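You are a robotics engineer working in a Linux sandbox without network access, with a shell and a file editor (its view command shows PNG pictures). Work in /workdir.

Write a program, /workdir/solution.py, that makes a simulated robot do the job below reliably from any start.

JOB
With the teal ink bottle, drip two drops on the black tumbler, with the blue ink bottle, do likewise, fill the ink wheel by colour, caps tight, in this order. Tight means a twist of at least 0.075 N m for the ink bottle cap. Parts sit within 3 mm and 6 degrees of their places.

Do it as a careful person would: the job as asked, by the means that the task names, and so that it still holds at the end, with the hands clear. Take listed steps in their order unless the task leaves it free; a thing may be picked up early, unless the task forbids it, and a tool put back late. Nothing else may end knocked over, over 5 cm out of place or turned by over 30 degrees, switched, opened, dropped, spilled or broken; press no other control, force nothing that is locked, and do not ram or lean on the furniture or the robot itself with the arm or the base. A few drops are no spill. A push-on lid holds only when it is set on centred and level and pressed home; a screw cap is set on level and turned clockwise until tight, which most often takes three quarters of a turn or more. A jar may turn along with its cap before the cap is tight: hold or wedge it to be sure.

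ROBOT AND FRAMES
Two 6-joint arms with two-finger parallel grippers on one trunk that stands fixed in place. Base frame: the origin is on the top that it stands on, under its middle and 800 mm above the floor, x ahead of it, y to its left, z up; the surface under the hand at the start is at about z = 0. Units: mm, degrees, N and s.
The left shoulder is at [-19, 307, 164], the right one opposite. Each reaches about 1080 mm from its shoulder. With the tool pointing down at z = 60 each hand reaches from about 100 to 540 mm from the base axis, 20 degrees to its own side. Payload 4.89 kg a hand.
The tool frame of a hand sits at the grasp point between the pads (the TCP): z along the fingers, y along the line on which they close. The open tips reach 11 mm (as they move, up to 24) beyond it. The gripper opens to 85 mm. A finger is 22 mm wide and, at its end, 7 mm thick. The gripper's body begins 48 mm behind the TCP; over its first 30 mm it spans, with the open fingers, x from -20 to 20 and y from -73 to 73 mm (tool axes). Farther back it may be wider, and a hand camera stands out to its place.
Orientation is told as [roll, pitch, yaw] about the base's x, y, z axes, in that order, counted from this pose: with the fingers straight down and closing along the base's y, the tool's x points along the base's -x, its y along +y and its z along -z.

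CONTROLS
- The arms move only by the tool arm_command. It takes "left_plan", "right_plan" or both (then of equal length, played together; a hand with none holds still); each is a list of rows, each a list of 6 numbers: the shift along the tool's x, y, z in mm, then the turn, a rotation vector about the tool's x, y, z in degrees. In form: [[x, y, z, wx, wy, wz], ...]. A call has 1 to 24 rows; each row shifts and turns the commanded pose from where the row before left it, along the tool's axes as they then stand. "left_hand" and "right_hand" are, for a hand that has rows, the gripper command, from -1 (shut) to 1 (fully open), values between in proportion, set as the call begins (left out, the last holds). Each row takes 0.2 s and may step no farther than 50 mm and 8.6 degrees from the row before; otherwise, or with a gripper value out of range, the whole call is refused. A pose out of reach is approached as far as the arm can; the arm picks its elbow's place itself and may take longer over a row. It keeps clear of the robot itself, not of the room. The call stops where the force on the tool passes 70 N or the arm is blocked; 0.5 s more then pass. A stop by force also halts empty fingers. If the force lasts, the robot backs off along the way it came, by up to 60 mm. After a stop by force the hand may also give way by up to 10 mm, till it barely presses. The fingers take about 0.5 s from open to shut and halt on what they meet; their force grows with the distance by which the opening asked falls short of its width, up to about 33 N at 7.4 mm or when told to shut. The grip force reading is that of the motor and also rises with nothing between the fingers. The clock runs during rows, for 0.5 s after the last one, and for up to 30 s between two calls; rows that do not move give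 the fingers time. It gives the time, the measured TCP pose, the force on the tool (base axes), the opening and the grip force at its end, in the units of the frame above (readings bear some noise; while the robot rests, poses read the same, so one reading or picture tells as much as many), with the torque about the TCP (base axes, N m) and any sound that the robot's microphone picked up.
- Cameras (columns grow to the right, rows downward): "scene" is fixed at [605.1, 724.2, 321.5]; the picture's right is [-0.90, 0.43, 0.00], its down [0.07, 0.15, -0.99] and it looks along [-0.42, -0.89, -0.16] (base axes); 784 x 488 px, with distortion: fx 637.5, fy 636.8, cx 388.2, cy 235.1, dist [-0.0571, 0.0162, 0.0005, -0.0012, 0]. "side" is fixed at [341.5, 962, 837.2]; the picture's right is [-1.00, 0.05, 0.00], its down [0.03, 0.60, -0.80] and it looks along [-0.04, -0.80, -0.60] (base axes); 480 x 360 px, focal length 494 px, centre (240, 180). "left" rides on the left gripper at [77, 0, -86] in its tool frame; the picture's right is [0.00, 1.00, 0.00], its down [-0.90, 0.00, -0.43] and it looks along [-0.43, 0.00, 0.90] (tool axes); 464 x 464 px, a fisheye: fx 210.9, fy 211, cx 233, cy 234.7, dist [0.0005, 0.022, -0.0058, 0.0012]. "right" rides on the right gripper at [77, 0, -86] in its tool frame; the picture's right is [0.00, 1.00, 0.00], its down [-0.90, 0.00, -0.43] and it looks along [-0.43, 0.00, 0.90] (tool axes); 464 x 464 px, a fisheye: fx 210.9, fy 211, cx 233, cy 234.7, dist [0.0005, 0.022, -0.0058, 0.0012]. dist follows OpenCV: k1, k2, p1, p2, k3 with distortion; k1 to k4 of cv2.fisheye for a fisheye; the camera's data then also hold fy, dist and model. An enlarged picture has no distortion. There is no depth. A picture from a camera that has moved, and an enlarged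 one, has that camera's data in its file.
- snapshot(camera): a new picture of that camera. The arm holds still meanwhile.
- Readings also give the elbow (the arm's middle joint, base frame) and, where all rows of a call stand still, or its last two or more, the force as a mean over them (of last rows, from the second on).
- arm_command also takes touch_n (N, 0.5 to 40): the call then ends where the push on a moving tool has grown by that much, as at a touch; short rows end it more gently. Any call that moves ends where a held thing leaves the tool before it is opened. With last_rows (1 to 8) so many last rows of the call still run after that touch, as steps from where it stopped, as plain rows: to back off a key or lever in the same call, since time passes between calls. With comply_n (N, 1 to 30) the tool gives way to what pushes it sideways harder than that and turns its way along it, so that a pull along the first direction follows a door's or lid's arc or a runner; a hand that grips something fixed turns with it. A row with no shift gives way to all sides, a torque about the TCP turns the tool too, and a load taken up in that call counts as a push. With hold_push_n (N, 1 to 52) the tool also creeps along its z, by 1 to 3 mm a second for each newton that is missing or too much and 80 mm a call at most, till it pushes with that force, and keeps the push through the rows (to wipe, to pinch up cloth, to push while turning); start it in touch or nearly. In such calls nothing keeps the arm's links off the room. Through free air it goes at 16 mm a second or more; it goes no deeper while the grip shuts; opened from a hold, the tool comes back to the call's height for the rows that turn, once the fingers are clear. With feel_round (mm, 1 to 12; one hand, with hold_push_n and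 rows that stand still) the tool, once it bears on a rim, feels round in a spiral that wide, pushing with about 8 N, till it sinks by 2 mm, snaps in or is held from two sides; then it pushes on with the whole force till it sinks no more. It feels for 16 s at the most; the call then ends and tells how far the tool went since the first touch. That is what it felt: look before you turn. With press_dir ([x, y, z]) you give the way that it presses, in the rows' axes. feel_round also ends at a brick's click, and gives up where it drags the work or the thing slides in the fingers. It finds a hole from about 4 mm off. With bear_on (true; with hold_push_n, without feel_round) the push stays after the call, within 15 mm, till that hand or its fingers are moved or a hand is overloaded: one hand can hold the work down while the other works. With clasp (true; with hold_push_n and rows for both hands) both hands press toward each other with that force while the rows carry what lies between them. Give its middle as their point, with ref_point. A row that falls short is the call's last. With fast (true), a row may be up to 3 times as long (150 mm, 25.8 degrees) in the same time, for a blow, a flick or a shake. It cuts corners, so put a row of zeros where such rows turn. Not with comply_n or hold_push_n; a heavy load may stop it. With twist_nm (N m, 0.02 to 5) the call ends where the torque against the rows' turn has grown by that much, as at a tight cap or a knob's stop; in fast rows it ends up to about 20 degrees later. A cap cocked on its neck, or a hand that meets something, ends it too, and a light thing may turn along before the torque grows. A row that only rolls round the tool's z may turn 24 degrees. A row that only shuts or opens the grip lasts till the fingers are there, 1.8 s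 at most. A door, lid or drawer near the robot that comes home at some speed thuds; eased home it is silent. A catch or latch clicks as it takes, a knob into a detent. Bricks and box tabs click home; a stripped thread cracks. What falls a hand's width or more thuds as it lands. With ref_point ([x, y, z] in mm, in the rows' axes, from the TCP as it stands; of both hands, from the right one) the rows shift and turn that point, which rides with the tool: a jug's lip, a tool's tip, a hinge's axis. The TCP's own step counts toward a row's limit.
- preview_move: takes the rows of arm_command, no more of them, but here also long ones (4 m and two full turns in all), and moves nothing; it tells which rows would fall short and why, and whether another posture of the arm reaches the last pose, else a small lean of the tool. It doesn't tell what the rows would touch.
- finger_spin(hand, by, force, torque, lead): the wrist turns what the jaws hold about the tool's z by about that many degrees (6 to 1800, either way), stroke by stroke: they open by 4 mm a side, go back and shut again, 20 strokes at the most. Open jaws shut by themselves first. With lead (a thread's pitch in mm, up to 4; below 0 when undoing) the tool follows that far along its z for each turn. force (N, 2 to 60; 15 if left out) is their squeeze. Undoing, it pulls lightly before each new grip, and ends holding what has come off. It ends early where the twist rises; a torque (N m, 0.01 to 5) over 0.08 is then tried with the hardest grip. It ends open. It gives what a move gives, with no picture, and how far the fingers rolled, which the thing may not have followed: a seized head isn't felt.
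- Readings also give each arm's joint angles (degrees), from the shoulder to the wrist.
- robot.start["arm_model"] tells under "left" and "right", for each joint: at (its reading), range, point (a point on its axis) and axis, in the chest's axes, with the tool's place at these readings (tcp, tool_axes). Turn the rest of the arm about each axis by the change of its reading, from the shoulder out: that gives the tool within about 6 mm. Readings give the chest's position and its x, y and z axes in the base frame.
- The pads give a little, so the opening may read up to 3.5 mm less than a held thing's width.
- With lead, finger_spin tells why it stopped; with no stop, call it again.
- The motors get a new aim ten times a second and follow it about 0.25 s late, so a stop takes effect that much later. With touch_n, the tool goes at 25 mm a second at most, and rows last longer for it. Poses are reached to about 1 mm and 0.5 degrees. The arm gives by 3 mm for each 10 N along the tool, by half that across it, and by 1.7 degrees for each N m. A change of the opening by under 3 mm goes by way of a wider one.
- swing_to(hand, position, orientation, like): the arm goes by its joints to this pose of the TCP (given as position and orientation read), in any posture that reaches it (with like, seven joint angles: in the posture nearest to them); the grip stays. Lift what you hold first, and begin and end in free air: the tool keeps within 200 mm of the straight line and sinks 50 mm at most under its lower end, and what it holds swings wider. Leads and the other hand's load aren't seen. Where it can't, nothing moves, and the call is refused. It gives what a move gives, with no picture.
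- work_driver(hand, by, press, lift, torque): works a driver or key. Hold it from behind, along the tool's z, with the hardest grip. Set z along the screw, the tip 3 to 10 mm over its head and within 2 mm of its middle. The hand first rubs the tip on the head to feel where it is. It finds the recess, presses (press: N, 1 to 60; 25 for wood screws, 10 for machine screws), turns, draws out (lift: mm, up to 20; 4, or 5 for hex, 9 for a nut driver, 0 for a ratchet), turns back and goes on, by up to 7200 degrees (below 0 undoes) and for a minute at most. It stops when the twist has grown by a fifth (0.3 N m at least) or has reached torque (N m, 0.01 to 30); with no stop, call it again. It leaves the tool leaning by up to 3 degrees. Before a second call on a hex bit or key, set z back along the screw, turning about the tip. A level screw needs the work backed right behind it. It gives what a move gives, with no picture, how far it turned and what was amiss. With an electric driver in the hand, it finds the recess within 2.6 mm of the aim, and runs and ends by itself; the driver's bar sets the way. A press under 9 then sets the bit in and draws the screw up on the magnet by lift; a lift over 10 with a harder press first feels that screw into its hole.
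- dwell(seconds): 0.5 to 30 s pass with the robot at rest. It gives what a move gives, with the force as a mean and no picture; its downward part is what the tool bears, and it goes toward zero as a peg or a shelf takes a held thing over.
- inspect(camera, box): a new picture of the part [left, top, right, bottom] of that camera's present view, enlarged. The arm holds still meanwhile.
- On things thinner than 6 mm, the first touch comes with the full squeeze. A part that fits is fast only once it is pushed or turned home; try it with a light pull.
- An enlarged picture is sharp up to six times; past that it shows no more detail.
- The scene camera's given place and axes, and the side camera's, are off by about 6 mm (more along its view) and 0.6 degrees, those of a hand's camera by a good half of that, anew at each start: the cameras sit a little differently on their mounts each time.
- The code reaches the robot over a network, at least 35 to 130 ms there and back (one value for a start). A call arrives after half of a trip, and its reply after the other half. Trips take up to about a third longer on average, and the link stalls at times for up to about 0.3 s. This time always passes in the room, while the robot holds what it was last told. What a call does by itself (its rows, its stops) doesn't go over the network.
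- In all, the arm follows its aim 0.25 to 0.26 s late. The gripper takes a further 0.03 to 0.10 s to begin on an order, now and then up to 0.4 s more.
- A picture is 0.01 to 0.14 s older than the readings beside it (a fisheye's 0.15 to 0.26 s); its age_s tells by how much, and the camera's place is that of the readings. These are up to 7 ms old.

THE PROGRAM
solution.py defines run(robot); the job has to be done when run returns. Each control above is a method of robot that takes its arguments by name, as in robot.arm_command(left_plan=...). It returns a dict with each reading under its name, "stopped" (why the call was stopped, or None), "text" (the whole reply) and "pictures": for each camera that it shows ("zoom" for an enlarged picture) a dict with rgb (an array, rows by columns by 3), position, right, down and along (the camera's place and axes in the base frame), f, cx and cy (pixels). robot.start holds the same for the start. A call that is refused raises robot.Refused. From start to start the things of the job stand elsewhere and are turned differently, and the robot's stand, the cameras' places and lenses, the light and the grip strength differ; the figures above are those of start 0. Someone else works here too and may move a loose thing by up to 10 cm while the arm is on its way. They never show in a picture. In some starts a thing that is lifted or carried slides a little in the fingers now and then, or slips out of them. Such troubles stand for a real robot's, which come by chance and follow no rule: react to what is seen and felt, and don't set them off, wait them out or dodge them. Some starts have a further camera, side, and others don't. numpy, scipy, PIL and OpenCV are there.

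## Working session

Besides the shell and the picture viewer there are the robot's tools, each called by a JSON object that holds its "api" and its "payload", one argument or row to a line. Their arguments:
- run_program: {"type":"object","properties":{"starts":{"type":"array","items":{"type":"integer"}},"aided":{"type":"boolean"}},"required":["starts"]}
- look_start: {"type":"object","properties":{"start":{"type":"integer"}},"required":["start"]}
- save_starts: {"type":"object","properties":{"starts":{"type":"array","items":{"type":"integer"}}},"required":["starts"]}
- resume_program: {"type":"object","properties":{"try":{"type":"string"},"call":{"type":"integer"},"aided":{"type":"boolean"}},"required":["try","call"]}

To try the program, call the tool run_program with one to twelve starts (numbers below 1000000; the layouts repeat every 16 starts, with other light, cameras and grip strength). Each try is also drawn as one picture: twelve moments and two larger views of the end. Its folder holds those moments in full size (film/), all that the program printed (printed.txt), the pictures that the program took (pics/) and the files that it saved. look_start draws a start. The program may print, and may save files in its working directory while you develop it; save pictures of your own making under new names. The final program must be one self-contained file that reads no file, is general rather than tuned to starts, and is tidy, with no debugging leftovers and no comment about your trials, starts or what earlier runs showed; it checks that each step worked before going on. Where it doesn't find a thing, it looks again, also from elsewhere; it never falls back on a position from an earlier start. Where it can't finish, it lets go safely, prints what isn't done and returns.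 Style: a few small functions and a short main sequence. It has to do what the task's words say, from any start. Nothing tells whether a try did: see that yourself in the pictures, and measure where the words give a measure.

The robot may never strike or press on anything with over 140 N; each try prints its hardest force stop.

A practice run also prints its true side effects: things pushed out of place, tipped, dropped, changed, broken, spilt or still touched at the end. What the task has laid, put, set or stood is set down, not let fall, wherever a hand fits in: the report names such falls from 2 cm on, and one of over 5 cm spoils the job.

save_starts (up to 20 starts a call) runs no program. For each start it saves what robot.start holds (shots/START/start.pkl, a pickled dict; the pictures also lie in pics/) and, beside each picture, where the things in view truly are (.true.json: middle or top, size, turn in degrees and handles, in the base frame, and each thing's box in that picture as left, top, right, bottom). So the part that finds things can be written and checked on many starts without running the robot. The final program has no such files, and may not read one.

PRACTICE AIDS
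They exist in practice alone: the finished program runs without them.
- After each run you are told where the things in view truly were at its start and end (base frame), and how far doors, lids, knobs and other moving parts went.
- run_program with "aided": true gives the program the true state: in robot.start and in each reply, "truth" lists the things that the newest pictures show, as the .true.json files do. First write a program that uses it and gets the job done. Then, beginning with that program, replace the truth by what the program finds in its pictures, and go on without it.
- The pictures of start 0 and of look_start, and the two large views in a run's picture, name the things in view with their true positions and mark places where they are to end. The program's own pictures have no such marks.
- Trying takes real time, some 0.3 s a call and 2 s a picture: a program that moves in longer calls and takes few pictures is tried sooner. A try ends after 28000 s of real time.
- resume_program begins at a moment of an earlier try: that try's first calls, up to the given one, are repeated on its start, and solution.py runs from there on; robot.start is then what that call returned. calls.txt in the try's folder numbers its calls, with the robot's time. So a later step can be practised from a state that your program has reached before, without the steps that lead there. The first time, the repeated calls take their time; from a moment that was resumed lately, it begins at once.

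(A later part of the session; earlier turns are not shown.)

View /workdir/view/a.png

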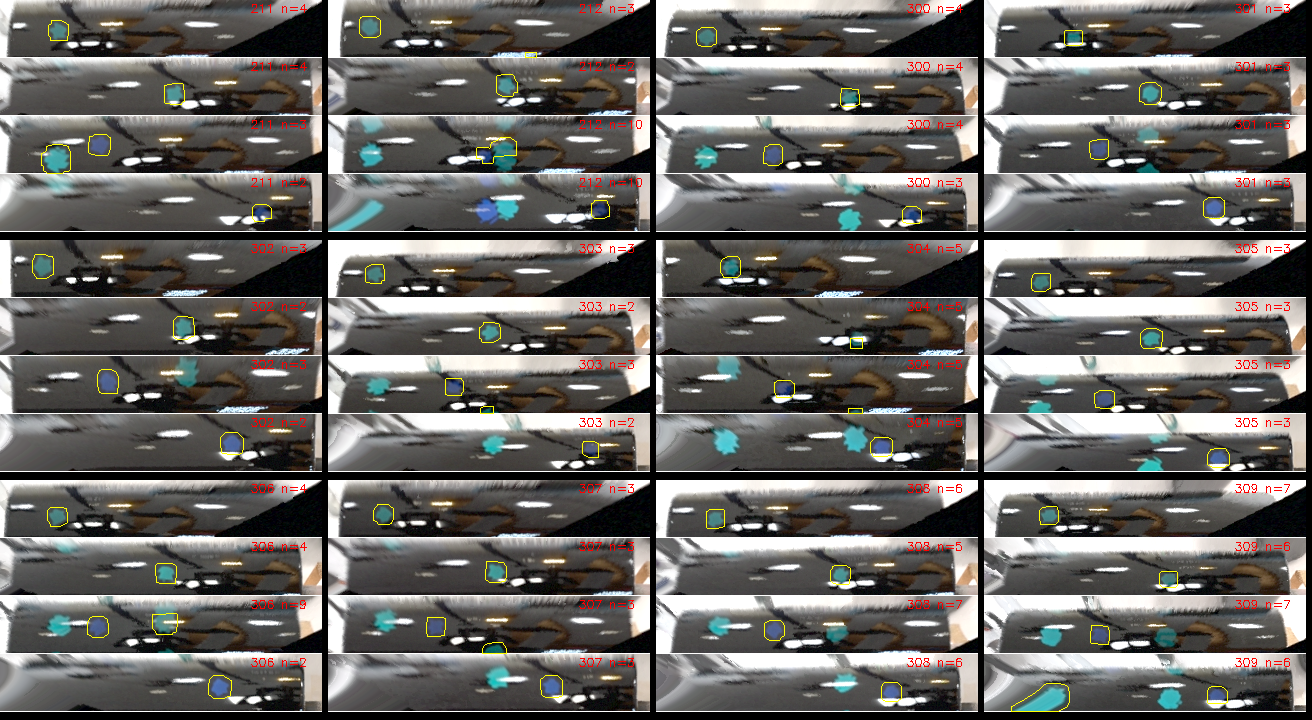

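```bash
cd /workdir && cmp solution.py dev/final_069.py && echo same && wc -l solution.py && python3 -m py_compile solution.py && echo compiles; grep -nE "open\(|imread|imwrite|pickle|np\.load|np\.save|truth|DEBUG|debug|start [0-9]|trial|earlier run" solution.py; sed -n 1,40p solution.py; echo ...; tail -70 solution.py
```

```text
same
1065 solution.py
compiles
"""Drip teal and blue ink on the tumbler, fill the ink wheel by colour and screw the caps tight.

The left arm does the work and its hand camera does the looking; the right arm is folded away.
Units are mm, degrees, N and s, in the base frame.
"""
import time
from contextlib import suppress
from dataclasses import dataclass, replace
from functools import partial

import cv2
import numpy as np
from numpy.linalg import norm
from scipy import ndimage
from scipy.optimize import least_squares, linear_sum_assignment
from scipy.spatial.transform import Rotation

UP = np.array([0.0, 0.0, 1.0])
STILL = [0.0] * 6

HUES = dict(gold=37, red=358, orange=19, yellow=47, green=120, teal=180, blue=226, purple=266,
            pink=333)
SHADES = [*HUES, "white"]
COLOURS = SHADES[1:]  # gold has no well
INKS, DROPS = ("teal", "blue"), 2
ATTEMPTS = 10

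# Things are stacks of cones: (height, radius, height, radius, grey level).
CAP_SEAT, COLLAR = 56, 13.5
CAP = [(0, 10.6, COLLAR, 10.6, 95), (COLLAR, 6.4, 33.7, 4.9, 55), (34, 3.9, 34, 3.9, 95)]
BODY = [(0, 14.2, 43, 14.2, 230), (43, 14.2, 54, 9, 230), (2, 13.5, 26, 13.5, 170),
        (26, 13.5, 26, 13.5, 120)]
SHAPES = {
    "cap": CAP,
    "capped": BODY + [(a + CAP_SEAT, ra, b + CAP_SEAT, rb, grey) for a, ra, b, rb, grey in CAP],
    "open": BODY + [(54, 8.5, 65, 7.3, 250), (68, 2.8, 78, 2.6, 60), (78, 2.6, 86, 1.6, 60)],
}
# The shares of its outline that show a thing to be there, from afar and from near, by its posture.
SPOTTED = {"cap": (0.58, 0.48, 0.5), "capped": (0.46, 0.36), "open": (0.4, 0.32)}
FOUND = {"cap": (0.42, 0.32, 0.48), "capped": (0.32, 0.24), "open": (0.32, 0.27)}
...
    """Turn clockwise about the tool's axis; tell whether the twist asked for was met."""
    yaw = hand.angles[0] - degrees / 2
    try:
        return hand.play([STILL] * 4 + [[0, 0, 0, 0, 0, degrees / 20]] * 20, **options)
    finally:
        hand.angles = np.array([yaw + wrap(hand.reading["left_orientation"][2] - yaw), 0, 0])


def tighten(hand, bench, colour):
    """Bear down on the cap's collar, so that the bottle cannot turn along, and twist the cap."""
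    home = bench.well(colour) + (CAP_SEAT + COLLAR + FINGERTIPS) * UP
    for _ in range(4):
        hand.travel(home + 28 * UP, (YAWS[-1], 0, 0), home[2] + 28, width=24)
        hand.settle(home + 9 * UP)
        hand.grip(15)
        if not hand.sink(home[2] - 6) or hand.position[2] > home[2] + 6:
            raise Trouble(f"the cap of the {colour} bottle is not where it should be")
        hand.grip(0)
        hand.play([STILL] * 3, hold_push_n=40, bear_on=True)
        met = turn(hand, 160, hold_push_n=40, twist_nm=0.13)
        down = hand.position[2] < home[2] + 2
        hand.shift(hand.position + 3 * UP, width=24)
        if met and down:
            bench.tight.add(colour)
            return
    raise Trouble(f"the cap of the {colour} bottle does not get tight")


def work(hand, bench):
    """Do what is left of the job."""
    for ink in INKS:
        if bench.drops.count(ink) < DROPS:
            drip(hand, bench, ink)
    for bottle in sorted(bench.things, key=lambda thing: (not thing.stands, -thing.foot[1])):
        if bottle.colour in COLOURS:
            seat(hand, bench, bottle.colour)
    if len(bench.seated) < len(COLOURS):
        raise Trouble("a bottle is not in sight")
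    while bench.uncapped:
        set_cap(hand, bench, bench.uncapped[0])
    locate_wheel(hand, bench)
    for colour in COLOURS:
        if colour not in bench.tight:
            tighten(hand, bench, colour)
    hand.rise()


def undone(bench):
    return ([f"just {DROPS} drops of {ink} ink" for ink in INKS if bench.drops.count(ink) != DROPS]
            + [f"seating the {colour} bottle" for colour in COLOURS if colour not in bench.seated]
            + [f"tightening the {colour} cap" for colour in COLOURS if colour not in bench.tight])


def run(robot):
    hand, bench = Hand(robot), Bench(robot.start)
    for attempt in range(ATTEMPTS):
        try:
            if bench.wheel is None:
                hand.travel(np.array([400, 0, 300]), (0, 0, 0), 300)
                park_right_arm(robot)
            survey(hand, bench, 10 * spiral(attempt))
            work(hand, bench)
            break
        except (Trouble, robot.Refused) as trouble:
            print("Trouble:", trouble)
            for _ in range(3):
                with suppress(Trouble, robot.Refused):
                    let_go(hand, bench)
                    break
    print("Not done: " + ", ".join(undone(bench)) if undone(bench) else "Done.")
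```

```bash
cd /workdir && ls; d=$(find . -maxdepth 3 -type d -name "*069*" | grep -v src_); echo "$d"; for f in $(find $d -name printed.txt | sort); do echo "== $f"; cat $f | head -30; done
```

```text
__pycache__
dev
pics
runs
shots
solution.py
src
src_032
src_041
src_052
src_054
src_069
src_v1
start0
view
./runs/069_start301
./runs/069_start303
./runs/069_start307
./runs/069_start306
./runs/069_start308
./runs/069_start211
./runs/069_start309
./runs/069_start302
./runs/069_start300
./runs/069_start212
./runs/069_start305
./runs/069_start304
== ./runs/069_start211/printed.txt
Done.
== ./runs/069_start212/printed.txt
Done.
== ./runs/069_start300/printed.txt
Done.
== ./runs/069_start301/printed.txt
Done.
== ./runs/069_start302/printed.txt
Trouble: a thing has slipped in the fingers
Done.
== ./runs/069_start303/printed.txt
Done.
== ./runs/069_start304/printed.txt
Done.
== ./runs/069_start305/printed.txt
Trouble: stopped in row 7 (left hand): the held thing left the tool; the commanded pose is now the measured one
Done.
== ./runs/069_start306/printed.txt
Done.
== ./runs/069_start307/printed.txt
Done.
== ./runs/069_start308/printed.txt
Done.
== ./runs/069_start309/printed.txt
Done.
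```

```bash
cd /workdir/runs && ls 069_start302 069_start305; ls | grep 069; for s in 302 305; do echo "== $s"; for f in 069_start$s/*.txt; do echo "-- $f $(wc -l < $f)"; done; grep -nE "left the tool|thud|slip|fell|drop" 069_start$s/*.txt | cut -c1-400 | head; done; head -5 069_start302/calls.txt | cut -c1-300
```

```text
069_start302:
calls.txt
film
film.png
pics
printed.txt
solution.py

069_start305:
calls.txt
film
film.png
pics
printed.txt
solution.py
069_start211
069_start212
069_start300
069_start301
069_start302
069_start303
069_start304
069_start305
069_start306
069_start307
069_start308
069_start309
== 302
-- 069_start302/calls.txt 441
-- 069_start302/printed.txt 2
069_start302/printed.txt:1:Trouble: a thing has slipped in the fingers
== 305
-- 069_start305/calls.txt 412
-- 069_start305/printed.txt 2
069_start305/printed.txt:1:Trouble: stopped in row 7 (left hand): the held thing left the tool; the commanded pose is now the measured one
1 1.4 s arm_command
2 2.5 s dwell
3 8.0 s arm_command
4 13.4 s arm_command
5 14.2 s arm_command
```

View /workdir/runs/069_start302/film.png

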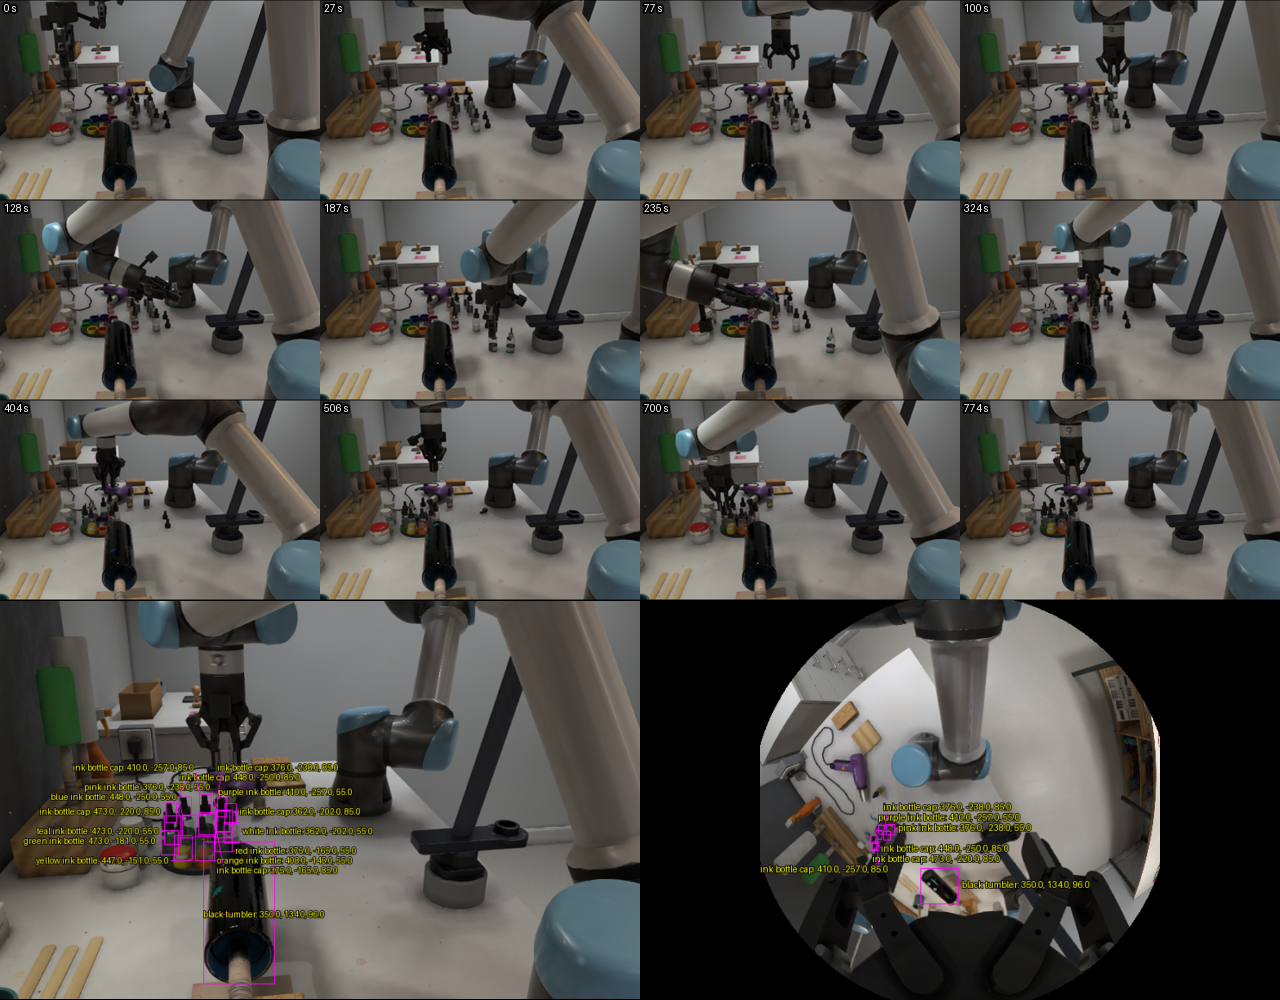

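View /workdir/runs/069_start305/film.png

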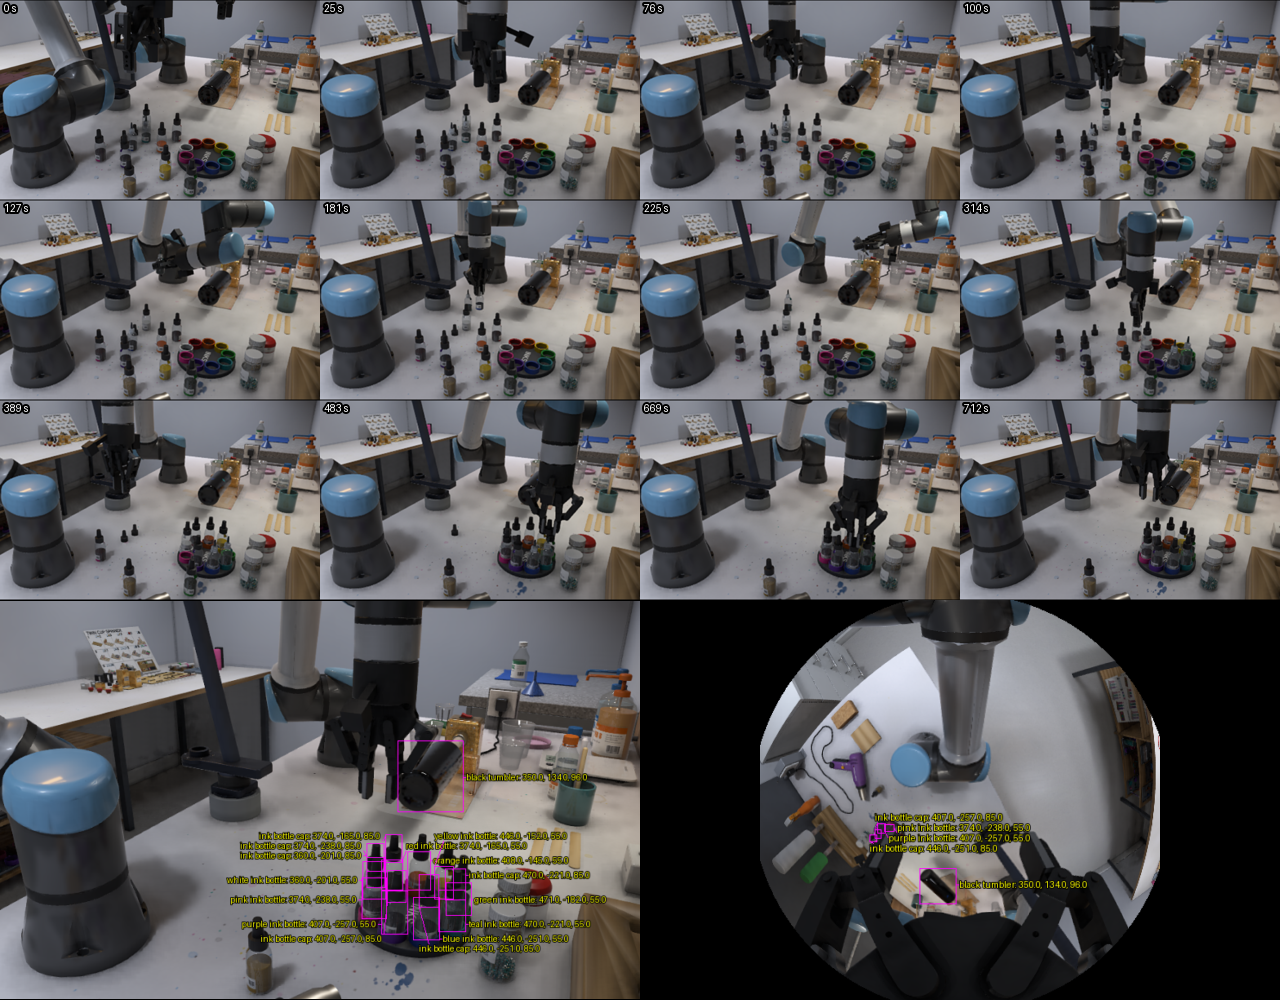

